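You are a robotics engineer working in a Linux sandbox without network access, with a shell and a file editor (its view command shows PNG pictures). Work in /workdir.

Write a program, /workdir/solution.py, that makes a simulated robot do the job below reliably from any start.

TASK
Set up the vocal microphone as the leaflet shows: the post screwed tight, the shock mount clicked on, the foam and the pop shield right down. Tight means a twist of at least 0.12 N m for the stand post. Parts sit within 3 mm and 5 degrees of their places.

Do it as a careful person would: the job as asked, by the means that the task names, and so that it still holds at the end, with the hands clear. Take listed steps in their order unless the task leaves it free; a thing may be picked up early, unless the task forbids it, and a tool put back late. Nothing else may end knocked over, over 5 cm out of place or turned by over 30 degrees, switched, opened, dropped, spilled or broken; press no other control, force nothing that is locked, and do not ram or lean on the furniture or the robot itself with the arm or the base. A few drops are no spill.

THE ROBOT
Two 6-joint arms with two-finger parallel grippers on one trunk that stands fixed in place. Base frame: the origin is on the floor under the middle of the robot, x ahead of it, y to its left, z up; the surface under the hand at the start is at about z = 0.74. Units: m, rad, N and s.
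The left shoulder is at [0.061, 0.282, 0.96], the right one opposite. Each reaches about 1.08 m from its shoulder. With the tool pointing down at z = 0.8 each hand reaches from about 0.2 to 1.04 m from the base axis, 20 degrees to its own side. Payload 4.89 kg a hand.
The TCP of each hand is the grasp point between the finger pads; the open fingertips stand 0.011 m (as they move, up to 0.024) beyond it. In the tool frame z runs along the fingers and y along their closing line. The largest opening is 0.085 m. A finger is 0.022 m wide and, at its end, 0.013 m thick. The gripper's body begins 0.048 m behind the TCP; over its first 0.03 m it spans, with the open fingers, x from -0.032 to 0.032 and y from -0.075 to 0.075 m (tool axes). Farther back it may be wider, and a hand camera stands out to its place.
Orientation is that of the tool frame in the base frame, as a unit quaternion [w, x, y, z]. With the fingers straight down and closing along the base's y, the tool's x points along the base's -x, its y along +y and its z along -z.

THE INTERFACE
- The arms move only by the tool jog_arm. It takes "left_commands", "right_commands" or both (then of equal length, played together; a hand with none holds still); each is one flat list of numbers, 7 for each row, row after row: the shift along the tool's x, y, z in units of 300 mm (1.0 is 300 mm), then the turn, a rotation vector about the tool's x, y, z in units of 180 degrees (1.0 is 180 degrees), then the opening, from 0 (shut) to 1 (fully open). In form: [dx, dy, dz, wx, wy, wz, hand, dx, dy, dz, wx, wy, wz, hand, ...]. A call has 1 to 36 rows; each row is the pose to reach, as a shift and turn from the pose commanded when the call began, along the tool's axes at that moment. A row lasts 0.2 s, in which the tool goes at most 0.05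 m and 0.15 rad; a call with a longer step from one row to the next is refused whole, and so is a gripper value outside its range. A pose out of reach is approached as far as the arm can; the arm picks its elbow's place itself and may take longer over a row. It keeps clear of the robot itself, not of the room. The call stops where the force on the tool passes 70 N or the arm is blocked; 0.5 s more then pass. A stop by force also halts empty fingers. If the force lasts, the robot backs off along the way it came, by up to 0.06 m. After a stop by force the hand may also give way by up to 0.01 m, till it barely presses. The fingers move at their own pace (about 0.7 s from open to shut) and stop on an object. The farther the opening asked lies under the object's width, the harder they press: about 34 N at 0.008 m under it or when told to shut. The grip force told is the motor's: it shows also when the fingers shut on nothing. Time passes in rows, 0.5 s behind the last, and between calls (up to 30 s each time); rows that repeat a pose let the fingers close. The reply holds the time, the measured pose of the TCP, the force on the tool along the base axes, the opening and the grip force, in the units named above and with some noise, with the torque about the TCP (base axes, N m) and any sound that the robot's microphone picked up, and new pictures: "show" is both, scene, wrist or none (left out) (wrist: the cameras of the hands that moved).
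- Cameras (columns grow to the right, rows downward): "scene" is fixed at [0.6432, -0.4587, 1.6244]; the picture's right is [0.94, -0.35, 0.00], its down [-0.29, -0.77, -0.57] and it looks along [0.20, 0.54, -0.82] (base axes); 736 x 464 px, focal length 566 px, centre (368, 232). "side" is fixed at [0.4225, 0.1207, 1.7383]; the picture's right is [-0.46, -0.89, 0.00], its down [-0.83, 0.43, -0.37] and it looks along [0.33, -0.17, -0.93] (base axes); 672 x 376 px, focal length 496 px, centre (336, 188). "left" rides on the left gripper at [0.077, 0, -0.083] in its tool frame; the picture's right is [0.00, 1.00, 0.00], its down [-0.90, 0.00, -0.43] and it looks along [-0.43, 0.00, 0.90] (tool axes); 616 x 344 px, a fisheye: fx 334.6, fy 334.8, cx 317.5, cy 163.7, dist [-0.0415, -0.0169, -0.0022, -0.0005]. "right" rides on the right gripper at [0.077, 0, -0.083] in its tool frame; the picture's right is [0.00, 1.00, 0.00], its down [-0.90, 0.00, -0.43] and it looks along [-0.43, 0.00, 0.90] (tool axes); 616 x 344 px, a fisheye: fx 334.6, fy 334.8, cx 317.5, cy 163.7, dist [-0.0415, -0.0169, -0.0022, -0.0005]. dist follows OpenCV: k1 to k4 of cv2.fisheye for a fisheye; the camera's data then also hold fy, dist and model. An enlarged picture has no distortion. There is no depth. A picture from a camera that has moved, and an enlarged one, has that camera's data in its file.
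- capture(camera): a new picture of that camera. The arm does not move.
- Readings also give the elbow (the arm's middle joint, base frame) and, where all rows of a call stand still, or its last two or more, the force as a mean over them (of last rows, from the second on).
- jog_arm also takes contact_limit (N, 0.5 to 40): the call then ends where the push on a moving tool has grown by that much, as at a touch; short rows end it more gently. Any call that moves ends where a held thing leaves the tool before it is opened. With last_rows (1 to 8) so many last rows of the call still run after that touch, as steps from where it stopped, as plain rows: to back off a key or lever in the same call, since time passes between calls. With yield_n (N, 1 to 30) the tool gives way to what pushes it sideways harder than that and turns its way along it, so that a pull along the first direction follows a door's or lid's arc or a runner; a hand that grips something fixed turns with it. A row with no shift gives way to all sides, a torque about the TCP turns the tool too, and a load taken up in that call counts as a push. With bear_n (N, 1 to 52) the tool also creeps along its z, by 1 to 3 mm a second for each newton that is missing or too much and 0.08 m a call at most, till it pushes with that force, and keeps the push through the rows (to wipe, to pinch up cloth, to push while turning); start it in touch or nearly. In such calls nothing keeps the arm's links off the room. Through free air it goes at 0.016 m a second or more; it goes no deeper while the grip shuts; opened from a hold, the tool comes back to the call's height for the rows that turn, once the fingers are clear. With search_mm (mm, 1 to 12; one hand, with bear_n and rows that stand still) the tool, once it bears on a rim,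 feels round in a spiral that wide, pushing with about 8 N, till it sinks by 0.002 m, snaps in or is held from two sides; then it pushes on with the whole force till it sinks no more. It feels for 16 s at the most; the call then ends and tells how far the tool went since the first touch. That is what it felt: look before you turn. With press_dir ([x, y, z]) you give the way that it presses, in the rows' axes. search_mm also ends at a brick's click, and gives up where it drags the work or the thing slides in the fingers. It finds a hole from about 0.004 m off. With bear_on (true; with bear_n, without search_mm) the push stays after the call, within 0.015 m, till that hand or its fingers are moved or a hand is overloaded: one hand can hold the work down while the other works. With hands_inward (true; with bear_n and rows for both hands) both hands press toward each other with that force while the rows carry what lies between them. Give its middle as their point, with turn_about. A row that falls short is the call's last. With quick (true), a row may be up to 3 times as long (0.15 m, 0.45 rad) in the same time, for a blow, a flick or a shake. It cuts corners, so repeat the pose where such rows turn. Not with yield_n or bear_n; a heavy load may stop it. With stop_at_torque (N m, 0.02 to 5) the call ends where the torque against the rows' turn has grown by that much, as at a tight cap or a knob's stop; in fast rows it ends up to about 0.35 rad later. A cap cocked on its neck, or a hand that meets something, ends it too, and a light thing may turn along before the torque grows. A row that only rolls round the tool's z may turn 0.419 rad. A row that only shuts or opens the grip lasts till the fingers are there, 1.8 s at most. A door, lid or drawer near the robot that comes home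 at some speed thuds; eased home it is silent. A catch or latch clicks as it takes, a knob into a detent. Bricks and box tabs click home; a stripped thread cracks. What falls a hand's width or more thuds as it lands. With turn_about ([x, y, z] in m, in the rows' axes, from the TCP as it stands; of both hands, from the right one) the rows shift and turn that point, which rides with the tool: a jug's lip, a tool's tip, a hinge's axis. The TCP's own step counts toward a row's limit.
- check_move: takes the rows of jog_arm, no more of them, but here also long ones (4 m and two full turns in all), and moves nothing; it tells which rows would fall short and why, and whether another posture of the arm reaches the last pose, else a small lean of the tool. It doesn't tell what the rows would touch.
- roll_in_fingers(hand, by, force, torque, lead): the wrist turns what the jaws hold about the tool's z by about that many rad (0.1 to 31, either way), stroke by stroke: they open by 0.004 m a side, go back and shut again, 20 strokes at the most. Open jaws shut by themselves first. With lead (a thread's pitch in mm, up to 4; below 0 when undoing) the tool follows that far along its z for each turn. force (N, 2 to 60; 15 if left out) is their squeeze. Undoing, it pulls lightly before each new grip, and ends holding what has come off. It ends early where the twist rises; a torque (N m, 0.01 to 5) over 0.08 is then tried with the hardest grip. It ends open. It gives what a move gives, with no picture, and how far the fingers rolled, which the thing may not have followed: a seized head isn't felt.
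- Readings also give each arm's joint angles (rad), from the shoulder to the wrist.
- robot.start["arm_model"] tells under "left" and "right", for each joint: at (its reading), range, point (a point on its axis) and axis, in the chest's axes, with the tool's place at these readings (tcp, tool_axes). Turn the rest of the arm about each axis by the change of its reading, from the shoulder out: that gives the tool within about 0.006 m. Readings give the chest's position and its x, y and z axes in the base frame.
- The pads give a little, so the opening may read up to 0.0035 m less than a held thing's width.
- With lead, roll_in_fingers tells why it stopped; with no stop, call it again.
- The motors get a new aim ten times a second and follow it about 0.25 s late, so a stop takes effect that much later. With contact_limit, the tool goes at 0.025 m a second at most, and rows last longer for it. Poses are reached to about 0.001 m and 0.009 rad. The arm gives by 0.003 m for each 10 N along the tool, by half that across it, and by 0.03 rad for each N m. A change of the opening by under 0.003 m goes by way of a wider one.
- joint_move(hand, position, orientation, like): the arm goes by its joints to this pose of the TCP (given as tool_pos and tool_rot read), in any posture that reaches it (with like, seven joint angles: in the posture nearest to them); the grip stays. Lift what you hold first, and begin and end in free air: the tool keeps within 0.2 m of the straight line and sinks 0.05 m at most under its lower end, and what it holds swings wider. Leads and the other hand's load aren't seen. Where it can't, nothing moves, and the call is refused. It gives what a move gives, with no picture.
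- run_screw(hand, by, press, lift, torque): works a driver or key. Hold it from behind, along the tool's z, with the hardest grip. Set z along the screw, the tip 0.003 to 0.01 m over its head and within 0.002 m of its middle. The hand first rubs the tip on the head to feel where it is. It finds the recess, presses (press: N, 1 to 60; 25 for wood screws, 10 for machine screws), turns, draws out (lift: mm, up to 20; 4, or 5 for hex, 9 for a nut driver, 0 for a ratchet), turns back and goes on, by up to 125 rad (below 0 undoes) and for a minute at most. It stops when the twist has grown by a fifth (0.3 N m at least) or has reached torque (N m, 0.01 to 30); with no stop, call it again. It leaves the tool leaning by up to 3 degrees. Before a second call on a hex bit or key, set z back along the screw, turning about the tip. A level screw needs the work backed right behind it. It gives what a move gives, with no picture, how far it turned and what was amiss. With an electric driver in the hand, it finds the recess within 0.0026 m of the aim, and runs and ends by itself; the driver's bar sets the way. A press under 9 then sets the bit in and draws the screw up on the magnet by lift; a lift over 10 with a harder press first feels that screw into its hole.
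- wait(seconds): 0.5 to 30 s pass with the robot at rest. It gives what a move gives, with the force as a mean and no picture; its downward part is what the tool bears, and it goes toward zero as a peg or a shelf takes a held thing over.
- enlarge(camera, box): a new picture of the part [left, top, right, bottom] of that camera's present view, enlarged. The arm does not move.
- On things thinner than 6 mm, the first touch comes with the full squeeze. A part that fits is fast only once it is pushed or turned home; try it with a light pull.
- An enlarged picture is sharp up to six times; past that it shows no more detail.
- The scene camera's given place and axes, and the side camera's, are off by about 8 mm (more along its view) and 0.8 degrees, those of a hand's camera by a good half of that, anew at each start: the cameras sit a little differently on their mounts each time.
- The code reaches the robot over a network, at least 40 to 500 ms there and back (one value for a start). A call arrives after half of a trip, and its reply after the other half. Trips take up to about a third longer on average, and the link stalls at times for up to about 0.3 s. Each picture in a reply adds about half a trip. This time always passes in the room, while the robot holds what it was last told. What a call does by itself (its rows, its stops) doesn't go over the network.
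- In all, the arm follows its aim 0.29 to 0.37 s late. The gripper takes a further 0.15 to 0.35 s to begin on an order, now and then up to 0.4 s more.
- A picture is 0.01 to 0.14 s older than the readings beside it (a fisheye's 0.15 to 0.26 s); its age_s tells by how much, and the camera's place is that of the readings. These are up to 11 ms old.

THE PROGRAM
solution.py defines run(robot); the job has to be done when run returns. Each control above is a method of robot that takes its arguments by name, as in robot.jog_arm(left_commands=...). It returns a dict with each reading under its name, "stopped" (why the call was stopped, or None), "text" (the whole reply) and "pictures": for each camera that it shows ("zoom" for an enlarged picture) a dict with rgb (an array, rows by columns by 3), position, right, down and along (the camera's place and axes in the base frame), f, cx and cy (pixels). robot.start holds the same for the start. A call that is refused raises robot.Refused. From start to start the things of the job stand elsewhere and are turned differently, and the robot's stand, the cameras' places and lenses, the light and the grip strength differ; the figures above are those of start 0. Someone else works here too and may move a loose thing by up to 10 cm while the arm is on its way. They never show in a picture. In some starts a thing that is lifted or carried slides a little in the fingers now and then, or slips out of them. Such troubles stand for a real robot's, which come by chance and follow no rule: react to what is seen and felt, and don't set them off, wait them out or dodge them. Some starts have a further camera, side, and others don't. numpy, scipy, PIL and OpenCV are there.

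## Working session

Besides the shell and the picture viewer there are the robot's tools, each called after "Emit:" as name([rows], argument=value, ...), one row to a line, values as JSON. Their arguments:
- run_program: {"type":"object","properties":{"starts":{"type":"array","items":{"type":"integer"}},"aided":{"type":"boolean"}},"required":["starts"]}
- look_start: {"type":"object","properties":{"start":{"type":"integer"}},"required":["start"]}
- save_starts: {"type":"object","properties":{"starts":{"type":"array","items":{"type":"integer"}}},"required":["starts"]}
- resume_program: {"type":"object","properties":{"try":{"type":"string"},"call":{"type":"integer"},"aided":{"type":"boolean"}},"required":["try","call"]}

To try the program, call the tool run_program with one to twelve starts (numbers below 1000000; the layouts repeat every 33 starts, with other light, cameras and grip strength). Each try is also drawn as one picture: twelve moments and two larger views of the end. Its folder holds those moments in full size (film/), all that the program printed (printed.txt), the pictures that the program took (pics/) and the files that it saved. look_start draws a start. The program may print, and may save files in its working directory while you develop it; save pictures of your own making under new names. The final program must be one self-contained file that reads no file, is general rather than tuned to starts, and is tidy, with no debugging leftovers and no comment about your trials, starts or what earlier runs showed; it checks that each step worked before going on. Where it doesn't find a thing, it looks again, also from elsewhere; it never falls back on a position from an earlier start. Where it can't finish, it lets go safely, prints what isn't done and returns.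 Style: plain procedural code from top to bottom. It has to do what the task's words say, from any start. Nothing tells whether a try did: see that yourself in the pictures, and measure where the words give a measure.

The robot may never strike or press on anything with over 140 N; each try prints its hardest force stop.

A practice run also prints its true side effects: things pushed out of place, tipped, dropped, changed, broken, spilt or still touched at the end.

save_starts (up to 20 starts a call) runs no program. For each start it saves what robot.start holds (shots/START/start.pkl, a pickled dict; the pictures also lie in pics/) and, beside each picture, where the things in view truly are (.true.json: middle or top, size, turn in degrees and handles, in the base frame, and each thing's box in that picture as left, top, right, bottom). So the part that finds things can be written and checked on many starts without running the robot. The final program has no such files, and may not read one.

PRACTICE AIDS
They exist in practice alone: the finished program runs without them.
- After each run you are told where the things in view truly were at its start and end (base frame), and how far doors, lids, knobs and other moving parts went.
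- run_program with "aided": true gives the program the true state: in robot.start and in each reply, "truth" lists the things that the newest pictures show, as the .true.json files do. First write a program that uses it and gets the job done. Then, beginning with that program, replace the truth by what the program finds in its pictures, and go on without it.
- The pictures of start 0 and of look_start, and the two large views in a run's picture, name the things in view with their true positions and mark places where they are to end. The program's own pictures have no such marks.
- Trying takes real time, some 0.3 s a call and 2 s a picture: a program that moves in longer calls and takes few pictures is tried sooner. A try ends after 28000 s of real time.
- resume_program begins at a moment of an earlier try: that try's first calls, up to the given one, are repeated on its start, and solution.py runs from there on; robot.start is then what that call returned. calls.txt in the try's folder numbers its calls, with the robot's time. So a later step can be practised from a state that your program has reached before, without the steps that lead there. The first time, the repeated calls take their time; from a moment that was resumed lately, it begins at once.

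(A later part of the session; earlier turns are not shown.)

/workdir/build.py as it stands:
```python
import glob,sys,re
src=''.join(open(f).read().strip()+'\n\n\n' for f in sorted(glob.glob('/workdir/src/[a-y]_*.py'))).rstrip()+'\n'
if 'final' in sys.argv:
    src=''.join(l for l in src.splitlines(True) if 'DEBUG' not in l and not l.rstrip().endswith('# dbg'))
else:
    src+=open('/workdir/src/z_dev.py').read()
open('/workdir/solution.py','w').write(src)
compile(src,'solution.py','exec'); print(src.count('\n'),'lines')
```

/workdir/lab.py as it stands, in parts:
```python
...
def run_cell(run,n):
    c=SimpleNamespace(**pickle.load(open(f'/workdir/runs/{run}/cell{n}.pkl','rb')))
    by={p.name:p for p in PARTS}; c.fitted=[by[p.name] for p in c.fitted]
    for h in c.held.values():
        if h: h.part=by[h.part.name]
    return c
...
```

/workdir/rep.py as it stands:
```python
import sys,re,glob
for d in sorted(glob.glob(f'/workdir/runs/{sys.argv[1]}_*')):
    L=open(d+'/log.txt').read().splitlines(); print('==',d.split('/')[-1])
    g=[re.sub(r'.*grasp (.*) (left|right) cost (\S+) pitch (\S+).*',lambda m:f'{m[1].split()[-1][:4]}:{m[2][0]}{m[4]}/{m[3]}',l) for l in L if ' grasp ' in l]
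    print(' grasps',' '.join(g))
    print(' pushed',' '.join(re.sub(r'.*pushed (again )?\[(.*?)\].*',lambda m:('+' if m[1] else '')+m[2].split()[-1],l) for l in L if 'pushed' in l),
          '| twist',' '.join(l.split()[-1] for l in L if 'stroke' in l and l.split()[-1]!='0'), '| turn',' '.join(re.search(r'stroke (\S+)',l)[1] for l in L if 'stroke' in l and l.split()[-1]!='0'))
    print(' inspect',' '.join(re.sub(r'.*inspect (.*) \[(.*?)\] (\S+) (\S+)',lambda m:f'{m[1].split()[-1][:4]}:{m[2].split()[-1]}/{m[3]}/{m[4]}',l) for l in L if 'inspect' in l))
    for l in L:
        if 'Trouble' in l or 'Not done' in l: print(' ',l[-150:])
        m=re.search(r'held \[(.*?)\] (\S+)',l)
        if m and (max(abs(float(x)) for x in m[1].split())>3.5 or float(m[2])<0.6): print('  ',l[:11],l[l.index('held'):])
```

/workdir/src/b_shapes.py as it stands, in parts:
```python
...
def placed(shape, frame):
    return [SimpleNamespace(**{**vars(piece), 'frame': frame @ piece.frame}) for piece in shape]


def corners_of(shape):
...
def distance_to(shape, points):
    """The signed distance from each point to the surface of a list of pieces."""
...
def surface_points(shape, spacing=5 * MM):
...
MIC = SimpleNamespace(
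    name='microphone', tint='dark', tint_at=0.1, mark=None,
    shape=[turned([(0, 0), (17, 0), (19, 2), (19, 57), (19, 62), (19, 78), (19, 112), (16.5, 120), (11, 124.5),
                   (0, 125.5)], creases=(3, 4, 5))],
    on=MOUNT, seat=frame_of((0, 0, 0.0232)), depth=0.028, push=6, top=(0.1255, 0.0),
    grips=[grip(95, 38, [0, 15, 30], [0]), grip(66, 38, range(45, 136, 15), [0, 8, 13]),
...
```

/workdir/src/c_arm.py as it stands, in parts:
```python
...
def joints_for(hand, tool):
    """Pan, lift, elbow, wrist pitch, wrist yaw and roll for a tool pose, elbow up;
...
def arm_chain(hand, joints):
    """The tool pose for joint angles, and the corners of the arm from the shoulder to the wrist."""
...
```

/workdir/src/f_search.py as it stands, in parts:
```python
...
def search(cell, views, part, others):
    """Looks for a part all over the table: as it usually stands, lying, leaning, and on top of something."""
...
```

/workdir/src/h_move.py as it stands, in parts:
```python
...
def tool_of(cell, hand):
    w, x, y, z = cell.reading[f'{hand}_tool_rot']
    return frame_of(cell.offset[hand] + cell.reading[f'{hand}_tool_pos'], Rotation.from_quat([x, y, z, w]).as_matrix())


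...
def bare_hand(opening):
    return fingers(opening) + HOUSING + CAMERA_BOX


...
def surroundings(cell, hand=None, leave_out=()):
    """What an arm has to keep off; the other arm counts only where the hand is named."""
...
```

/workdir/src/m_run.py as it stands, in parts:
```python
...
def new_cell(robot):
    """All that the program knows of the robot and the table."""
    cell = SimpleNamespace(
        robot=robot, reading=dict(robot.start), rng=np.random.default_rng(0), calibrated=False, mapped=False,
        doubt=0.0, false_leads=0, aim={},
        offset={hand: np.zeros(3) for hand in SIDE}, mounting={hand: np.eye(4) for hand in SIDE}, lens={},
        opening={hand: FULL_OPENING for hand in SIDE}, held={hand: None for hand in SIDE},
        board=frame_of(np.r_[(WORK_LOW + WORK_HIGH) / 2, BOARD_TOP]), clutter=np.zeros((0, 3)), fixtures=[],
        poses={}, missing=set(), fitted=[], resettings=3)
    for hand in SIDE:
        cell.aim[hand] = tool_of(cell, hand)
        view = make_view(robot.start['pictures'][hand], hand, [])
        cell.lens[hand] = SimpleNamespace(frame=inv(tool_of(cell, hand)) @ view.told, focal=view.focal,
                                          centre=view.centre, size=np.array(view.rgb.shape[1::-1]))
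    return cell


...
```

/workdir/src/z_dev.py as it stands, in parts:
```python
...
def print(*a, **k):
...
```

View /workdir/runs/039_start242/film.png

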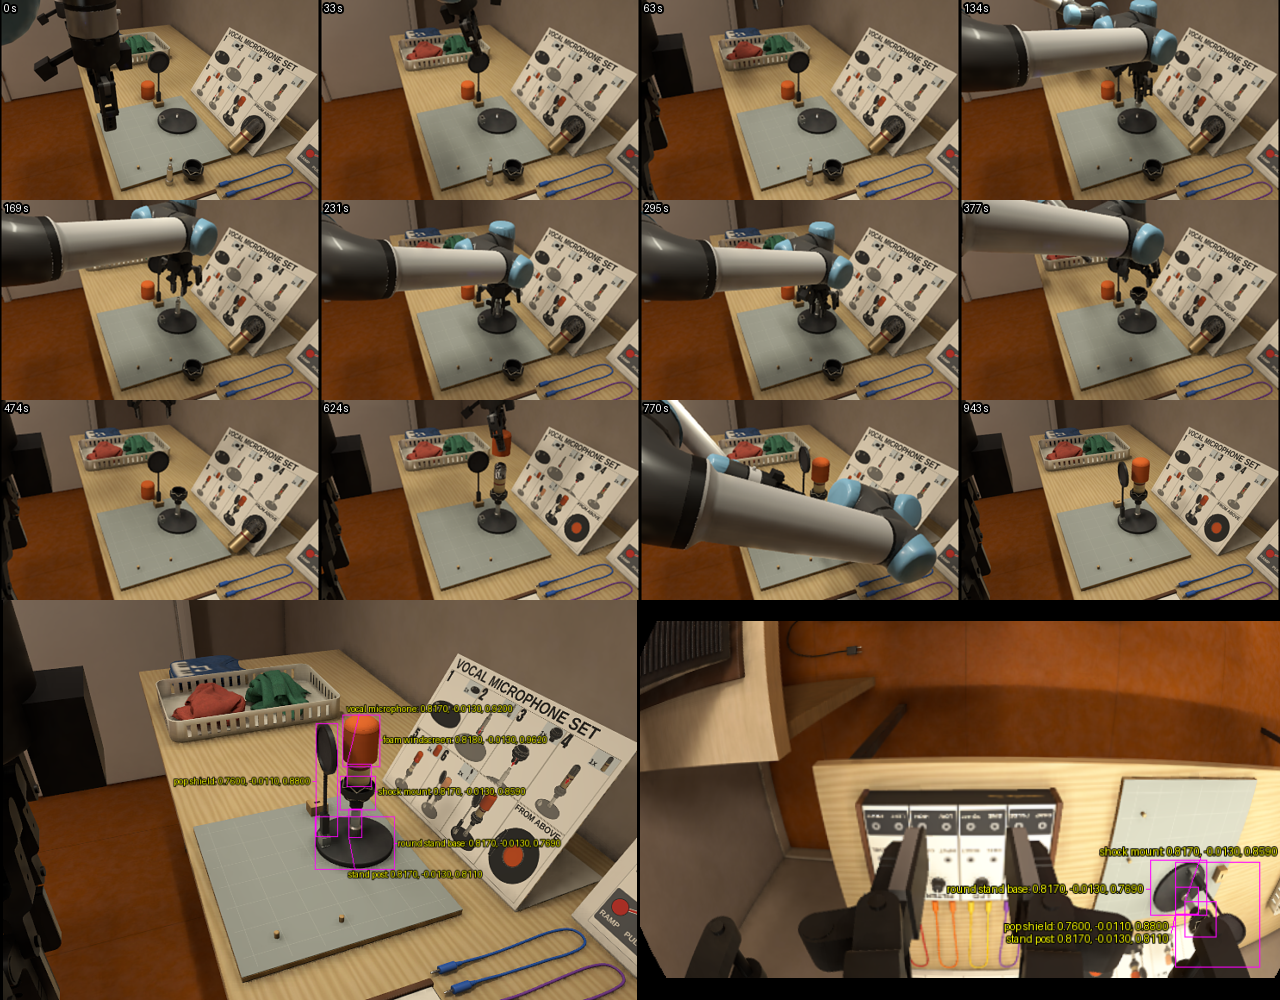

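```bash
cd /workdir && for d in runs/03[0-9]_* runs/02[6-9]_*; do [ -f $d/log.txt ] && python - "$d" <<'E'
import sys,re
L=open(sys.argv[1]+'/log.txt').read().splitlines(); out=[]
on=False
for l in L:
    m=re.search(r'grasp pop shield (\w+) cost \S+ pitch (\d+)',l)
    if m: on=True; out.append(f'| {m[1][0]}{m[2]}')
    if on:
        m=re.search(r'pushed (again )?\[(.*?)\]',l)
        if m: out.append('p['+' '.join(m[2].split())+']')
        m=re.search(r'inspect pop shield \[(.*?)\] (\S+)',l)
        if m: out.append('=> '+m[2])
if out: print(sys.argv[1][5:],' '.join(out))
E
done; sed -n 146,149p runs/039_start242/calls.txt | cut -c1-300; ls runs/039_start242 runs/039_start242/film
```

```text
030_start140 | l0 p[-1.8 0.2 0.1] => 0.8
030_start142 | l15
030_start150 | l0
030_start155 | l0
031_start213 | l0 p[0.6 -0.6 3.] p[1. -0.6 2.9] => 0.9
031_start215 | l0 p[-0.6 -1.2 0.1] => 0.9
031_start216 | l0 p[0.6 0.3 2.6] p[0.5 0. 2.2] => 0.1
031_start217 | l0 p[-2.2 0.5 0.2] => 1.0
031_start221 | l0 p[0.5 -0.2 2.6] p[0.6 -0.2 2.4] => 0.2
038_start218 | l0 p[1.4 0.6 0.4] => 2.7 | r60 p[0.5 -0. 1.1] p[0.5 0.1 1.1] => 3.1 | r0 p[-0.7 0.9 0.8] => 0.8
038_start226 | l0 p[0.7 0.2 3.3] p[0.8 0.6 2.8] => 1.4 | r60 p[0.1 -0.2 1.2] p[0. -0.2 1.2] => 0.3
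038_start227 | l0 p[0.6 -0.7 3.6] p[0.9 -0.7 3.5] => 0.5
038_start228 | l0 p[-1.2 -0.7 0.] => 0.8
038_start230 | l0 p[1.5 -0.4 2.7] p[1.2 -0.6 2.6] => 1.5 | r60 p[-0.2 -0.7 0.7] => 3.1 | r0 p[-0.4 -0.5 0.1] => 0.9
039_start103 | l0 p[0.7 -0.1 3.2] p[1. -0.4 3.1] => 0.8
039_start225 | l0 p[-1.1 0.1 0.] => 1.0
039_start240 | l0 p[-2.3 0.3 0.5] => 1.4 | l15 p[-0.4 -0.8 -1.6] => 0.7
039_start241 | l15 p[-0.5 -0.2 0.5] => 0.1
039_start242 | l15 p[1.4 -0.5 3.9] p[0.7 -0.5 3.8] => 2.4 | l60 p[0.6 0.2 0.1] => 1.6 | l60 p[0.2 -0.4 0.1] => 3.1 | r0 p[-0.2 -0. 0.9] => 0.1
039_start243 | l0 p[1. -0.4 2.4] p[1.3 -0.4 2.3] => 0.7
026_start33 | l0 p[0.2 0.2 18.5] p[0.1 0.2 18.] p[-0.6 -0.3 18.4] p[-0.3 0.4 18.4] p[-0. 0.1 0.4] => 3.0 | r60 p[-0.4 0.1 -0.2] => 3.1 | r0 p[0.1 -0.2 1.5] p[0.2 0.3 1.2] => 0.9
026_start47 | l45 p[-0.6 -0.1 0.3] => 1.2
026_start54 | l0 p[1. -1.1 2.] p[1.2 -0.8 1.9] => 0.1
026_start55 | l0 p[0.1 0.6 1.9] p[0.8 0.8 1.5] => 0.2
026_start59 | l0 p[0.2 0.8 2.3] p[0.4 0.8 2.2] => 0.1
027_start39 | l15 p[1. 0.8 2.9] p[1.3 0.3 2.8] => 0.9
027_start42 | l0 p[1.2 -0.4 3.] p[1.3 -0.2 2.8] => 0.8
027_start45 | l0 p[0.7 -0. 0.7] => 0.1
027_start57 | l15 p[-1.4 -0.6 0.2] => 0.6
028_start103 | l0 p[-0.3 0.4 0.7] => 0.2
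028_start106 | l0 p[-0.7 0.2 0.5] => 2.8 | l0 p[-0.5 -0. 1.] p[-1. 0.3 1.] => 0.6
028_start71 | l0 p[-0.2 0.1 1.1] p[0.3 0.4 0.5] => 2.7 | l0 p[0. 0.4 -0.1] => 0.3
028_start79 | l0 p[-0.4 0.2 0.2] => 1.6 | r60 p[-0.3 0.2 0.2] => 2.9 | r60 p[0.3 0.1 3.] p[-0.1 0.1 -0.4] => 2.0 | l0 p[0.8 0.5 0.9] => 1.2
028_start82 | l0 p[0.2 -0.5 0.6] => 0.3
028_start91 | l0 p[-0.3 -0.2 17.7] p[0.4 -0.2 17.7] p[-0.7 -0.2 17.2] p[0.7 0.1 1.9] p[1.1 0.4 1.7] => 0.2
029_start71 | l0 p[-2.4 0.3 0.1] => 0.9 | l0 p[-1.7 -1. -0.3] => 0.9 | l0 p[-1.5 0.5 -0.1] => 0.8 | l0 p[-1.9 -0.5 -0.3] => 0.7 | l0 p[1.2 0.3 -0.1] => 0.1 | l0 p[-1.9 -0.1 0.1] => 0.9 | l0 p[0.7 -0.3 2.3] p[0.8 0.2 2.2] => 1.2
146 417.6 s jog_arm
147 418.0 s enlarge
148 422.0 s jog_arm
149 423.8 s jog_arm
runs/039_start242:
calls.txt
cell1.pkl
cell2.pkl
cell3.pkl
cell4.pkl
cell5.pkl
cell6.pkl
film
film.png
log.txt
pics
printed.txt
solution.py

runs/039_start242/film:
00_0s.png
01_33s.png
02_63s.png
03_134s.png
04_169s.png
05_231s.png
06_295s.png
07_377s.png
08_474s.png
09_624s.png
10_770s.png
11_943s.png
```

```bash
cd /workdir && cat > t.py <<'E'
from lab import *
c=run_cell('039_start242',3)
print(c.reading['text'][:1500])
tool=tool_of(c,'right'); print(tool)
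ar=surroundings(c,leave_out=['microphone'])
for k,p in enumerate(placed(bare_hand(c.reading['right_opening']),tool)):
    d=distance_to([p],ar.tree.data); print(k,round(d.min()*1000,1),ar.tree.data[d.argmin()], 'mic',round(distance_to([p],surface_points(placed(MIC.shape,c.poses['microphone']),0.002)).min()*1000,1), 'low',corners_of([p])[:,2].min().round(3))
j=joints_for('right',tool); print(j, arm_chain('right',j)[1])
E
python t.py; ls runs/039_start242/pics | tail -80 | grep png | tr '\n' ' '
```

```text
time_s: 422.0
left_tool_pos: [0.4204, 0.4805, 1.1496]
left_tool_rot: [0.001, 0.001, 1.0, -0.001]
left_wrist_force: [0.6, 0.8, -0.4]
left_ft_torque: [0.01, -0.02, -0.04]
left_opening: 0.085
left_grip_force: 0.1
left_joint angles: [-0.543, -0.363, 0.0, 1.845, 1.484, 1.569, -0.545]
left_elbow: [-0.0654, 0.3341, 1.3564]
right_tool_pos: [0.9638, -0.2142, 0.8162]
right_tool_rot: [0.145, -0.226, 0.917, 0.296]
right_wrist_force: [0.2, 0.0, -0.3]
right_ft_torque: [0.01, -0.01, 0.01]
right_opening: 0.0583
right_grip_force: 0.1
right_joint angles: [-0.087, 1.178, 0.0, 0.721, 2.0, 0.906, -0.536]
right_elbow: [0.45, -0.4472, 1.1194]
right joints allow a turn about the tool's z of: [3.491, -2.443]
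chest position: [-0.0, -0.0, 0.96]
chest axes: [[1.0, 0.0, -0.0001], [0.0, 1.0, 0.0], [0.0001, 0.0, 1.0]]
stopped in row 13 (right hand): the force on the tool changed by as much as was asked; the commanded pose now lies on the row's line, as far along as the tool got
[[-0.856 -0.5    0.132  0.964]
 [-0.328  0.723  0.608 -0.215]
 [-0.399  0.477 -0.783  0.816]
 [ 0.     0.     0.     1.   ]]
0 49.2 [ 1.002 -0.158  0.804] mic 10.5 low 0.812
1 71.1 [ 1.011 -0.16   0.828] mic 23.1 low 0.842
2 46.7 [ 1.036 -0.235  0.762] mic 10.1 low 0.778
3 57.8 [ 1.051 -0.235  0.795] mic 22.6 low 0.798
4 73.1 [ 1.056 -0.235  0.806] mic 29.5 low 0.808
5 87.2 [ 1.021 -0.16   0.85 ] mic 51.4 low 0.864
6 66.8 [ 1.051 -0.235  0.795] mic 50.7 low 0.8
7 82.6 [ 1.033 -0.174  0.857] mic 33.9 low 0.839
8 83.6 [ 1.081 -0.235  0.861] mic 65.5 low 0.887
9 85.9 [ 0.839 -0.308  0.749] mic 85.6 low 0.825
[-0.087  1.18   0.719  2.     0.906 -0.536] [[ 0.072 -0.287  0.96 ]
 [ 0.463 -0.321  1.122]
 [ 0.451 -0.454  1.122]
 [ 0.821 -0.487  0.995]
 [ 0.833 -0.354  0.995]
 [ 0.932 -0.362  1.005]]
236_zoom.png 238_zoom.png 239_zoom.png 248_zoom.png 249_zoom.png 253_zoom.png 261_zoom.png 262_zoom.png 264_zoom.png 265_zoom.png 274_zoom.png 275_zoom.png 279_zoom.png 288_zoom.png 289_zoom.png 291_zoom.png 292_zoom.png 302_zoom.png 303_zoom.png 307_zoom.png 315_zoom.png 316_zoom.png 318_zoom.png 319_zoom.png 328_zoom.png 329_zoom.png 334_zoom.png 341_zoom.png 342_zoom.png 344_zoom.png 345_zoom.png 354_zoom.png 355_zoom.png 359_zoom.png 366_zoom.png 367_zoom.png 370_zoom.png 371_zoom.png 379_zoom.png 380_zoom.png 
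```

```bash
cd /workdir && sed -i 's/resettings=3/resettings=6/' src/m_run.py && python build.py && cat >> solution.py <<'E'
_DROP = {34: ['post'], 36: ['post', 'foam'], 38: ['pop shield'], 40: ['shock mount', 'pop shield'], 43: ['microphone', 'pop shield'], 45: ['post', 'shock mount']}
E
cat faults.py >> solution.py
```

```text
1777 lines
```

Emit:
run_program(starts=[34,36,38,40,43,45], aided=true)

```text
start 34: the program ran to its end; ended at 738 s after 295 calls; force stops 0; side effects: none; picture: runs/040_start34/film.png
truly, at the start (base frame, m): round stand base middle [0.64, 0.147, 0.769], turned -65.0 degrees; vocal microphone middle [0.848, -0.013, 0.814], turned -92.0 degrees; foam windscreen middle [0.801, 0.1, 0.786], turned 135.0 degrees; pop shield middle [0.8, 0.201, 0.864], turned -90.0 degrees; stand post middle [0.679, -0.145, 0.778], turned -165.0 degrees; shock mount middle [0.745, -0.056, 0.778], turned -152.0 degrees; synthesiser tuning knob middle [0.725, -0.287, 0.803], turned to -0.0 degrees (shut -135.0, open 135.0); synthesiser speed knob middle [0.725, -0.359, 0.803], turned to -0.0 degrees (shut -135.0, open 135.0); synthesiser brightness knob middle [0.725, -0.431, 0.803], turned to -0.0 degrees (shut -135.0, open 135.0); desk synthesiser middle [0.673, -0.395, 0.769], turned -90.0 degrees; synthesiser loudness knob middle [0.725, -0.503, 0.803], turned to -0.0 degrees (shut -135.0, open 135.0); purple patch plug middle [0.826, -0.273, 0.746], turned -90.0 degrees; blue patch plug middle [0.826, -0.237, 0.746], turned -90.0 degrees; purple patch plug middle [0.826, -0.307, 0.746], turned -90.0 degrees; blue patch plug middle [0.826, -0.203, 0.746], turned -90.0 degrees; yellow patch plug middle [0.826, -0.343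, 0.746], turned -90.0 degrees
truly, at the end (base frame, m): round stand base middle [0.641, 0.148, 0.769], turned -65.0 degrees; vocal microphone middle [0.641, 0.148, 0.92], turned -65.0 degrees; foam windscreen middle [0.641, 0.147, 0.962], turned 115.0 degrees; pop shield middle [0.615, 0.2, 0.88], turned -65.0 degrees; stand post middle [0.641, 0.148, 0.811], turned 93.0 degrees; shock mount middle [0.641, 0.148, 0.859], turned -170.0 degrees
truly, parts that move: synthesiser tuning knob turns from -135 (shut) to 135 (open) degrees: -0 at the start, -0 to -0 on the way, -0 at the end; synthesiser speed knob turns from -135 (shut) to 135 (open) degrees: -0 at the start, -0 to -0 on the way, -0 at the end; synthesiser brightness knob turns from -135 (shut) to 135 (open) degrees: -0 at the start, -0 to -0 on the way, -0 at the end; synthesiser loudness knob turns from -135 (shut) to 135 (open) degrees: -0 at the start, -0 to -0 on the way, -0 at the end
Trouble: the post has slipped out of the fingers
Trouble: the left arm has no free way
real 818 s

start 36: the program ran to its end; ended at 1070 s after 428 calls; force stops 0; side effects: none; picture: runs/040_start36/film.png
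truly, at the start (base frame, m): round stand base middle [0.753, 0.215, 0.769], turned 179.0 degrees; vocal microphone middle [0.937, 0.027, 0.814], turned -7.0 degrees; foam windscreen middle [0.798, 0.371, 0.774], turned -118.0 degrees; pop shield middle [0.84, 0.31, 0.864], turned -89.0 degrees; stand post middle [0.75, -0.051, 0.778], turned 12.0 degrees; shock mount middle [0.826, 0.096, 0.778], turned -77.0 degrees; synthesiser tuning knob middle [0.775, -0.187, 0.803], turned to -0.0 degrees (shut -135.0, open 135.0); synthesiser speed knob middle [0.775, -0.259, 0.803], turned to -0.0 degrees (shut -135.0, open 135.0); desk synthesiser middle [0.723, -0.295, 0.769], turned -90.0 degrees; synthesiser brightness knob middle [0.775, -0.331, 0.803], turned to -0.0 degrees (shut -135.0, open 135.0); red t-shirt middle [0.737, 0.821, 0.774]; synthesiser loudness knob middle [0.775, -0.403, 0.803], turned to -0.0 degrees (shut -135.0, open 135.0)
truly, at the end (base frame, m): round stand base middle [0.752, 0.216, 0.769], turned 179.0 degrees; vocal microphone middle [0.752, 0.216, 0.92], turned 7.0 degrees; foam windscreen middle [0.93, 0.374, 0.776], turned -83.0 degrees; pop shield middle [0.84, 0.311, 0.864], turned -89.0 degrees; stand post middle [0.752, 0.216, 0.811], turned 107.0 degrees; shock mount middle [0.752, 0.216, 0.859], turned -49.0 degrees
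truly, parts that move: synthesiser tuning knob turns from -135 (shut) to 135 (open) degrees: -0 at the start, -0 to -0 on the way, -0 at the end; synthesiser speed knob turns from -135 (shut) to 135 (open) degrees: -0 at the start, -0 to -0 on the way, -0 at the end; synthesiser brightness knob turns from -135 (shut) to 135 (open) degrees: -0 at the start, -0 to -0 on the way, -0 at the end; synthesiser loudness knob turns from -135 (shut) to 135 (open) degrees: -0 at the start, -0 to -0 on the way, -0 at the end
Trouble: the post has slipped out of the fingers
Trouble: the foam has slipped out of the fingers
Trouble: the left hand falls short of its goal: stopped in row 8 (left hand): the force on the tool changed by as much as was asked; the com
Trouble: the left hand falls short of its goal: stopped in row 7 (left hand): the force on the tool changed by as much as was asked; the com
Trouble: the left hand falls short of its goal: stopped in row 7 (left hand): the force on the tool changed by as much as was asked; the com
Trouble: the left hand falls short of its goal: stopped in row 7 (left hand): the force on the tool changed by as much as was asked; the com
Trouble: the left hand falls short of its goal: stopped in row 7 (left hand): the force on the tool changed by as much as was asked; the com
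Trouble: the left hand falls short of its goal: stopped in row 7 (left hand): the force on the tool changed by as much as was asked; the com
Trouble: the left hand falls short of its goal: stopped in row 7 (left hand): the force on the tool changed by as much as was asked; the com
Trouble: the left hand falls short of its goal: stopped in row 7 (left hand): the force on the tool changed by as much as was asked; the com
Not done: foam, pop shield
real 1137 s

start 38: the program ran to its end; ended at 778 s after 308 calls; force stops 0; side effects: none; picture: runs/040_start38/film.png
truly, at the start (base frame, m): round stand base middle [0.694, 0.067, 0.769], turned 178.0 degrees; vocal microphone middle [0.896, 0.029, 0.814], turned 115.0 degrees; foam windscreen middle [0.899, 0.134, 0.786], turned -111.0 degrees; pop shield middle [0.845, 0.232, 0.864], turned -90.0 degrees; stand post middle [0.594, 0.017, 0.778], turned 158.0 degrees; shock mount middle [0.762, -0.117, 0.766], turned -101.0 degrees; synthesiser tuning knob middle [0.775, -0.237, 0.803], turned to -0.0 degrees (shut -135.0, open 135.0); synthesiser speed knob middle [0.775, -0.309, 0.803], turned to -0.0 degrees (shut -135.0, open 135.0); desk synthesiser middle [0.723, -0.345, 0.769], turned -90.0 degrees; synthesiser brightness knob middle [0.775, -0.381, 0.803], turned to -0.0 degrees (shut -135.0, open 135.0); synthesiser loudness knob middle [0.775, -0.453, 0.803], turned to -0.0 degrees (shut -135.0, open 135.0); microphone work board middle [0.785, 0.085, 0.757], turned -90.0 degrees; purple patch plug middle [0.876, -0.257, 0.746], turned -90.0 degrees; purple patch plug middle [0.876, -0.223, 0.746], turned -90.0 degrees; yellow patch plug middle [0.876, -0.293, 0.746], turned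 -90.0 degrees; blue patch plug middle [0.876, -0.187, 0.746], turned -90.0 degrees
truly, at the end (base frame, m): round stand base middle [0.691, 0.069, 0.769], turned 178.0 degrees; vocal microphone middle [0.692, 0.068, 0.92], turned 111.0 degrees; foam windscreen middle [0.693, 0.069, 0.962], turned -149.0 degrees; pop shield middle [0.75, 0.066, 0.88], turned 177.0 degrees; stand post middle [0.691, 0.069, 0.811], turned 157.0 degrees; shock mount middle [0.691, 0.069, 0.859], turned -162.0 degrees
truly, parts that move: synthesiser tuning knob turns from -135 (shut) to 135 (open) degrees: -0 at the start, -0 to -0 on the way, -0 at the end; synthesiser speed knob turns from -135 (shut) to 135 (open) degrees: -0 at the start, -0 to -0 on the way, -0 at the end; synthesiser brightness knob turns from -135 (shut) to 135 (open) degrees: -0 at the start, -0 to -0 on the way, -0 at the end; synthesiser loudness knob turns from -135 (shut) to 135 (open) degrees: -0 at the start, -0 to -0 on the way, -0 at the end
Trouble: the pop shield has slipped out of the fingers
real 851 s

start 40: the program ran to its end; ended at 1028 s after 389 calls; force stops 0; side effects: none; picture: runs/040_start40/film.png
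truly, at the start (base frame, m): round stand base middle [0.632, 0.26, 0.769], turned 171.0 degrees; vocal microphone middle [0.909, 0.065, 0.814], turned 94.0 degrees; foam windscreen middle [0.645, 0.116, 0.786], turned -79.0 degrees; pop shield middle [0.792, 0.302, 0.864], turned -88.0 degrees; stand post middle [0.594, 0.037, 0.79], turned -149.0 degrees; shock mount middle [0.743, -0.043, 0.766], turned -174.0 degrees; synthesiser tuning knob middle [0.725, -0.187, 0.803], turned to -0.0 degrees (shut -135.0, open 135.0); synthesiser speed knob middle [0.725, -0.259, 0.803], turned to -0.0 degrees (shut -135.0, open 135.0); microphone work board middle [0.736, 0.154, 0.757], turned -88.0 degrees; desk synthesiser middle [0.673, -0.295, 0.769], turned -90.0 degrees; blue patch plug middle [0.826, -0.103, 0.746], turned -90.0 degrees; blue patch plug middle [0.826, -0.137, 0.746], turned -90.0 degrees; synthesiser brightness knob middle [0.725, -0.331, 0.803], turned to -0.0 degrees (shut -135.0, open 135.0); purple patch plug middle [0.826, -0.173, 0.746], turned -90.0 degrees; purple patch plug middle [0.826, -0.207, 0.746], turned -90.0 degrees; yellow patch plug middle [0.826, -0.243, 0.746], turned -90.0 degrees
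truly, at the end (base frame, m): round stand base middle [0.632, 0.261, 0.769], turned 171.0 degrees; vocal microphone middle [0.632, 0.26, 0.92], turned 100.0 degrees; foam windscreen middle [0.631, 0.26, 0.962], turned -88.0 degrees; pop shield middle [0.688, 0.252, 0.88], turned 171.0 degrees; stand post middle [0.632, 0.261, 0.811], turned -167.0 degrees; shock mount middle [0.632, 0.261, 0.859], turned -99.0 degrees
truly, parts that move: synthesiser tuning knob turns from -135 (shut) to 135 (open) degrees: -0 at the start, -0 to -0 on the way, -0 at the end; synthesiser speed knob turns from -135 (shut) to 135 (open) degrees: -0 at the start, -0 to -0 on the way, -0 at the end; synthesiser brightness knob turns from -135 (shut) to 135 (open) degrees: -0 at the start, -0 to -0 on the way, -0 at the end; synthesiser loudness knob turns from -135 (shut) to 135 (open) degrees: -0 at the start, -0 to -0 on the way, -0 at the end
Trouble: the shock mount has slipped out of the fingers
Trouble: the pop shield has slipped out of the fingers
Trouble: the pop shield is not where it seemed to be
real 1147 s

start 43: the program ran to its end; ended at 836 s after 343 calls; force stops 0; side effects: none; picture: runs/040_start43/film.png
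truly, at the start (base frame, m): round stand base middle [0.672, 0.02, 0.769], turned 164.0 degrees; vocal microphone middle [0.907, -0.241, 0.814], turned 176.0 degrees; foam windscreen middle [0.83, 0.143, 0.774], turned -24.0 degrees; pop shield middle [0.837, 0.051, 0.864], turned -90.0 degrees; stand post middle [0.731, -0.175, 0.79], turned -38.0 degrees; shock mount middle [0.816, -0.263, 0.778], turned 171.0 degrees; synthesiser tuning knob middle [0.775, -0.437, 0.803], turned to -0.0 degrees (shut -135.0, open 135.0); synthesiser speed knob middle [0.775, -0.509, 0.803], turned to -0.0 degrees (shut -135.0, open 135.0); red t-shirt middle [0.737, 0.571, 0.774]; microphone work board middle [0.778, -0.096, 0.757], turned -90.0 degrees; desk synthesiser middle [0.723, -0.545, 0.769], turned -90.0 degrees; blue patch plug middle [0.876, -0.353, 0.746], turned -90.0 degrees
truly, at the end (base frame, m): round stand base middle [0.671, 0.019, 0.769], turned 164.0 degrees; vocal microphone middle [0.671, 0.019, 0.92], turned -158.0 degrees; foam windscreen middle [0.67, 0.019, 0.962], turned 53.0 degrees; pop shield middle [0.726, 0.004, 0.88], turned 163.0 degrees; stand post middle [0.671, 0.019, 0.811], turned -22.0 degrees; shock mount middle [0.671, 0.019, 0.859], turned -130.0 degrees
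truly, parts that move: synthesiser tuning knob turns from -135 (shut) to 135 (open) degrees: -0 at the start, -0 to -0 on the way, -0 at the end; synthesiser speed knob turns from -135 (shut) to 135 (open) degrees: -0 at the start, -0 to -0 on the way, -0 at the end
Trouble: the microphone has slipped out of the fingers
Trouble: the pop shield has slipped out of the fingers
Trouble: the right hand falls short of its goal: stopped in row 16 (right hand): the force on the tool changed by as much as was asked; the 
real 838 s

start 45: the program ran to its end; ended at 725 s after 303 calls; force stops 0; side effects: none; picture: runs/040_start45/film.png
truly, at the start (base frame, m): round stand base middle [0.639, 0.207, 0.769], turned 141.0 degrees; vocal microphone middle [0.822, -0.042, 0.814], turned 15.0 degrees; foam windscreen middle [0.808, 0.124, 0.786], turned 113.0 degrees; pop shield middle [0.797, 0.27, 0.864], turned -90.0 degrees; stand post middle [0.608, 0.043, 0.79], turned -122.0 degrees; shock mount middle [0.704, -0.124, 0.766], turned 158.0 degrees; synthesiser tuning knob middle [0.725, -0.237, 0.803], turned to -0.0 degrees (shut -135.0, open 135.0); synthesiser speed knob middle [0.725, -0.309, 0.803], turned to -0.0 degrees (shut -135.0, open 135.0); desk synthesiser middle [0.673, -0.345, 0.769], turned -90.0 degrees; red t-shirt middle [0.687, 0.771, 0.774]; synthesiser brightness knob middle [0.725, -0.381, 0.803], turned to -0.0 degrees (shut -135.0, open 135.0); blue patch plug middle [0.826, -0.153, 0.746], turned -90.0 degrees; blue patch plug middle [0.826, -0.187, 0.746], turned -90.0 degrees; purple patch plug middle [0.826, -0.223, 0.746], turned -90.0 degrees; purple patch plug middle [0.826, -0.257, 0.746], turned -90.0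 degrees; microphone work board middle [0.736, 0.123, 0.757], turned -90.0 degrees
truly, at the end (base frame, m): round stand base middle [0.639, 0.208, 0.769], turned 141.0 degrees; vocal microphone middle [0.639, 0.208, 0.92], turned 36.0 degrees; foam windscreen middle [0.639, 0.208, 0.962], turned 118.0 degrees; pop shield middle [0.682, 0.173, 0.88], turned -39.0 degrees; stand post middle [0.639, 0.208, 0.811], turned -145.0 degrees; shock mount middle [0.639, 0.208, 0.859], turned -115.0 degrees
truly, parts that move: synthesiser tuning knob turns from -135 (shut) to 135 (open) degrees: -0 at the start, -0 to -0 on the way, -0 at the end; synthesiser speed knob turns from -135 (shut) to 135 (open) degrees: -0 at the start, -0 to -0 on the way, -0 at the end; synthesiser brightness knob turns from -135 (shut) to 135 (open) degrees: -0 at the start, -0 to -0 on the way, -0 at the end; synthesiser loudness knob turns from -135 (shut) to 135 (open) degrees: -0 at the start, -0 to -0 on the way, -0 at the end
Trouble: the post has slipped out of the fingers
Trouble: the shock mount has slipped out of the fingers
real 737 s
```

```bash
cd /workdir && python rep.py 040; for s in 34 36 38 40 43 45; do echo "#### $s"; grep -h "DROP\|TRUE\|examined\|handover\|Trouble\|measured" runs/040_start$s/log.txt | cut -c1-130 | awk 'NR>0' | sed -n '/DROP/,$p' | head -24; done
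```

```text
== 040_start34
 grasps post:r0/3.69 post:l90/10.97 moun:r0/0.49 micr:r15/0.52 foam:r15/0.7 shie:l0/3.41
 pushed 11.3 10.9 -0.4 -0.2 -0.1 0.3 | twist 0.177 | turn 26.2
 inspect post:6.3/0.5/0.87 post:0.5/0.1/0.82 moun:-0.1/0.1/0.84 micr:-0.2/0.2/0.86 foam:0.3/0.7/0.93 shie:0./0.7/0.83
  [ 202  109] Trouble: the post has slipped out of the fingers
  [ 331  250] Trouble: the left arm has no free way
== 040_start36
 grasps post:l0/2.6 post:l0/2.66 moun:l0/0.6 micr:l30/0.91 foam:l15/1.79 foam:l0/1.22
 pushed 9.7 6.2 -0.1 0.1 | twist 0.175 | turn 23.5
 inspect post:5.6/0.1/0.84 post:0.1/0.2/0.8 moun:0./0.0/0.84 micr:-0.2/0.3/0.91
  [ 188  115] Trouble: the post has slipped out of the fingers
  [ 543  544] Trouble: the foam has slipped out of the fingers
   [ 649  650] held [-1.1  0.1  5.8] 0.92 136 off [-0.3  0.9 92.9] 1.5
   row 8 (left hand): the force on the tool changed by as much as was asked; the commanded pose now lies on the row's line, as far along as the tool got
   row 7 (left hand): the force on the tool changed by as much as was asked; the commanded pose now lies on the row's line, as far along as the tool got
   row 7 (left hand): the force on the tool changed by as much as was asked; the commanded pose now lies on the row's line, as far along as the tool got
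   row 7 (left hand): the force on the tool changed by as much as was asked; the commanded pose now lies on the row's line, as far along as the tool got
   row 7 (left hand): the force on the tool changed by as much as was asked; the commanded pose now lies on the row's line, as far along as the tool got
   row 7 (left hand): the force on the tool changed by as much as was asked; the commanded pose now lies on the row's line, as far along as the tool got
   row 7 (left hand): the force on the tool changed by as much as was asked; the commanded pose now lies on the row's line, as far along as the tool got
   row 7 (left hand): the force on the tool changed by as much as was asked; the commanded pose now lies on the row's line, as far along as the tool got
  [1113 1042] Not done: foam, pop shield
== 040_start38
 grasps post:l0/3.98 moun:r0/1.85 micr:r30/0.91 foam:r45/2.16 shie:l0/3.81 shie:l90/24.42 shie:l0/6.2
 pushed 5.9 -0.3 0.3 0.2 0.4 0.3 | twist 0.107 0.192 | turn 22.0 22.3
 inspect post:5.4/0.2/0.82 post:0.2/0.2/0.82 moun:-0.3/0.1/0.83 micr:0.2/0.4/0.87 foam:0.2/0.1/0.94 shie:-0.5/2.1/0.82 shie:0./0.3/0.83
  [ 538  486] Trouble: the pop shield has slipped out of the fingers
== 040_start40
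 grasps post:l0/2.53 moun:l0/1.94 moun:l15/5.97 micr:l15/0.78 foam:r15/0.93 shie:l0/3.65 shie:l90/24.2
 pushed 6.5 0.3 0.3 0.1 0. | twist 0.188 | turn 22.7
 inspect post:5./0.3/0.78 post:-0.1/0.0/0.79 moun:0.7/0.2/0.85 micr:-0.2/0.2/0.89 foam:-0./0.5/0.96 shie:-0.5/0.2/0.84
   [ 201  118] held [10.6 -1.6 -2.4] 0.59 63 off [-10.   -0.3  44.6] 1.0
   [ 207  122] held [-10.6   2.3   1.9] 0.75 57 off [10.3 -0.9 18.8] 0.1
  [ 353  306] Trouble: the shock mount has slipped out of the fingers
  [ 643  608] Trouble: the pop shield has slipped out of the fingers
  [ 797  722] Trouble: the pop shield is not where it seemed to be
== 040_start43
 grasps post:r0/1.85 moun:r0/1.11 micr:r15/0.49 micr:r0/0.25 foam:l15/0.77 shie:l15/4.02 shie:l15/4.09 shie:r0/13.39 shie:r45/15.06
 pushed 6.9 0.2 -0.2 -0.2 0.9 0.6 | twist 0.212 | turn 22.9
 inspect post:5.8/0.1/0.81 post:0.3/0.1/0.81 moun:0.4/0.2/0.84 micr:-0.4/0.3/0.83 foam:-0.1/0.4/0.97 shie:0.4/2.1/0.84 shie:0.2/0.0/0.83
  [ 361  340] Trouble: the microphone has slipped out of the fingers
  [ 534  543] Trouble: the pop shield has slipped out of the fingers
  ow 16 (right hand): the force on the tool changed by as much as was asked; the commanded pose now lies on the row's line, as far along as the tool got
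== 040_start45
 grasps post:l0/2.09 post:r0/2.79 moun:l0/0.38 moun:l0/0.43 micr:r15/0.51 foam:r15/0.66 shie:l0/3.71
 pushed 5.6 -0.6 0. 0.3 2.8 +2.8 | twist 0.175 | turn 22.2
 inspect post:5.1/0.2/0.85 post:0.8/0.4/0.83 moun:-0.2/0.4/0.83 micr:-0.1/0.3/0.83 foam:-0.1/0.8/0.8 shie:-0.3/1.2/0.77
  [ 184  112] Trouble: the post has slipped out of the fingers
  [ 417  405] Trouble: the shock mount has slipped out of the fingers
#### 34
[ 200  105] DROP post [ 0.68  -0.144  0.845]
[ 202  109] Trouble: the post has slipped out of the fingers
[ 212  124]   TRUE post [0.682, -0.189, 0.75] -176.0 94
[ 295  210] examined post [ 0.6797 -0.152   0.7523] 94 0.81 260
[ 331  250] Trouble: the left arm has no free way
[ 343  268]   TRUE post [0.423, 0.48, 1.131] 90.0 90
[ 382  309]   TRUE post [0.642, 0.148, 0.861] 144.0 0
[ 424  350]   TRUE post [0.641, 0.147, 0.817] 134.0 0
[ 544  492]   TRUE post [0.641, 0.148, 0.811] 93.0 0
[ 595  547]   TRUE shock mount [0.641, 0.148, 0.859] -170.0 0
[ 679  604]   TRUE microphone [0.641, 0.148, 0.92] -66.0 0
[ 739  662]   TRUE foam [0.642, 0.147, 0.962] 116.0 0
[ 807  725]   TRUE pop shield [0.615, 0.2, 0.88] -65.0 1
#### 36
[ 186  111] DROP post [ 0.751 -0.05   0.904]
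[ 188  115] Trouble: the post has slipped out of the fingers
[ 197  131]   TRUE post [0.75, -0.051, 0.778] 11.0 0
[ 280  229]   TRUE post [0.751, 0.216, 0.857] 100.0 0
[ 312  264]   TRUE post [0.753, 0.215, 0.817] 10.0 0
[ 407  393]   TRUE post [0.752, 0.216, 0.811] 107.0 0
[ 458  449]   TRUE shock mount [0.752, 0.216, 0.859] -49.0 0
[ 513  508]   TRUE microphone [0.752, 0.216, 0.92] 7.0 0
[ 541  541] DROP foam [0.809 0.398 1.105]
[ 543  544] Trouble: the foam has slipped out of the fingers
[ 551  558]   TRUE foam [0.928, 0.374, 0.776] -83.0 170
[ 656  654] Trouble: the left hand falls short of its goal: stopped in row 8 (left hand): the force on the tool changed by as much
[ 726  711] Trouble: the left hand falls short of its goal: stopped in row 7 (left hand): the force on the tool changed by as much
[ 785  766] Trouble: the left hand falls short of its goal: stopped in row 7 (left hand): the force on the tool changed by as much
[ 849  822] Trouble: the left hand falls short of its goal: stopped in row 7 (left hand): the force on the tool changed by as much
[ 912  878] Trouble: the left hand falls short of its goal: stopped in row 7 (left hand): the force on the tool changed by as much
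[ 978  932] Trouble: the left hand falls short of its goal: stopped in row 7 (left hand): the force on the tool changed by as much
[1048  987] Trouble: the left hand falls short of its goal: stopped in row 7 (left hand): the force on the tool changed by as much
[1113 1042] Trouble: the left hand falls short of its goal: stopped in row 7 (left hand): the force on the tool changed by as much
#### 38
[ 536  482] DROP pop shield [0.813 0.167 1.034]
[ 538  486] Trouble: the pop shield has slipped out of the fingers
[ 545  502]   TRUE pop shield [0.88, 0.26, 0.769] 64.0 103
[ 659  598] examined pop shield [0.8257 0.1658 0.7938] 103 0.77 879
[ 683  616] handover right 3.9 pitch 15 [ -0.  -9. 218.] gap 123
held [-1.3  1.1  0.3] 0.86 277 [ 700  630] measured
[ 762  693]   TRUE pop shield [0.752, 0.066, 0.88] 177.0 2
#### 40
[ 351  303] DROP shock mount [0.716 0.122 0.904]
[ 353  306] Trouble: the shock mount has slipped out of the fingers
[ 361  320]   TRUE shock mount [0.723, 0.115, 0.775] -172.0 60
[ 438  404] examined shock mount [0.7194 0.1366 0.7623] 59 0.89 366
[ 499  466]   TRUE shock mount [0.632, 0.261, 0.859] -99.0 0
[ 547  522]   TRUE microphone [0.632, 0.26, 0.92] 100.0 0
[ 607  579]   TRUE foam [0.631, 0.26, 0.962] -88.0 0
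[ 639  605] DROP pop shield [0.743 0.278 1.038]
[ 643  608] Trouble: the pop shield has slipped out of the fingers
[ 657  622]   TRUE pop shield [0.658, 0.369, 0.754] 133.0 95
[ 797  722] examined pop shield [ 1.0415 -0.3352  0.79  ] 97 0.24 817
[ 797  722] Trouble: the pop shield is not where it seemed to be
[1031  915] examined pop shield [0.7348 0.2882 0.7638] 95 0.81 894
[1049  935] handover right 4.2 pitch 30 [ -0. -17. 214.] gap 43
held [-1.4  2.4  0.2] 0.82 290 [1070  952] measured
[1133 1012]   TRUE pop shield [0.688, 0.252, 0.88] 171.0 0
#### 43
[ 360  336] DROP microphone [ 0.795 -0.081  1.005]
[ 361  340] Trouble: the microphone has slipped out of the fingers
[ 369  355]   TRUE microphone [0.795, -0.079, 0.814] -173.0 0
[ 463  462]   TRUE microphone [0.671, 0.019, 0.92] -160.0 0
[ 515  520]   TRUE foam [0.67, 0.019, 0.962] 49.0 0
[ 532  540] DROP pop shield [0.827 0.056 1.03 ]
[ 534  543] Trouble: the pop shield has slipped out of the fingers
[ 688  682]   TRUE pop shield [0.722, 0.004, 0.88] 164.0 2
[ 709  704] Trouble: the right hand falls short of its goal: stopped in row 16 (right hand): the force on the tool changed by as m
#### 45
[ 182  109] DROP post [0.627 0.107 0.865]
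[ 184  112] Trouble: the post has slipped out of the fingers
[ 193  126]   TRUE post [0.627, 0.108, 0.79] -129.0 0
[ 276  223]   TRUE post [0.641, 0.205, 0.856] -153.0 0
[ 297  246]   TRUE post [0.64, 0.207, 0.816] 34.0 0
[ 394  373]   TRUE post [0.639, 0.208, 0.811] -145.0 0
[ 415  402] DROP shock mount [0.71  0.021 0.917]
[ 417  405] Trouble: the shock mount has slipped out of the fingers
[ 425  420]   TRUE shock mount [0.709, 0.021, 0.778] -166.0 0
[ 521  530]   TRUE shock mount [0.639, 0.208, 0.859] -115.0 0
[ 572  586]   TRUE microphone [0.638, 0.208, 0.92] 36.0 0
[ 654  644]   TRUE foam [0.639, 0.208, 0.962] 118.0 0
[ 727  710]   TRUE pop shield [0.682, 0.173, 0.88] -39.0 1
```

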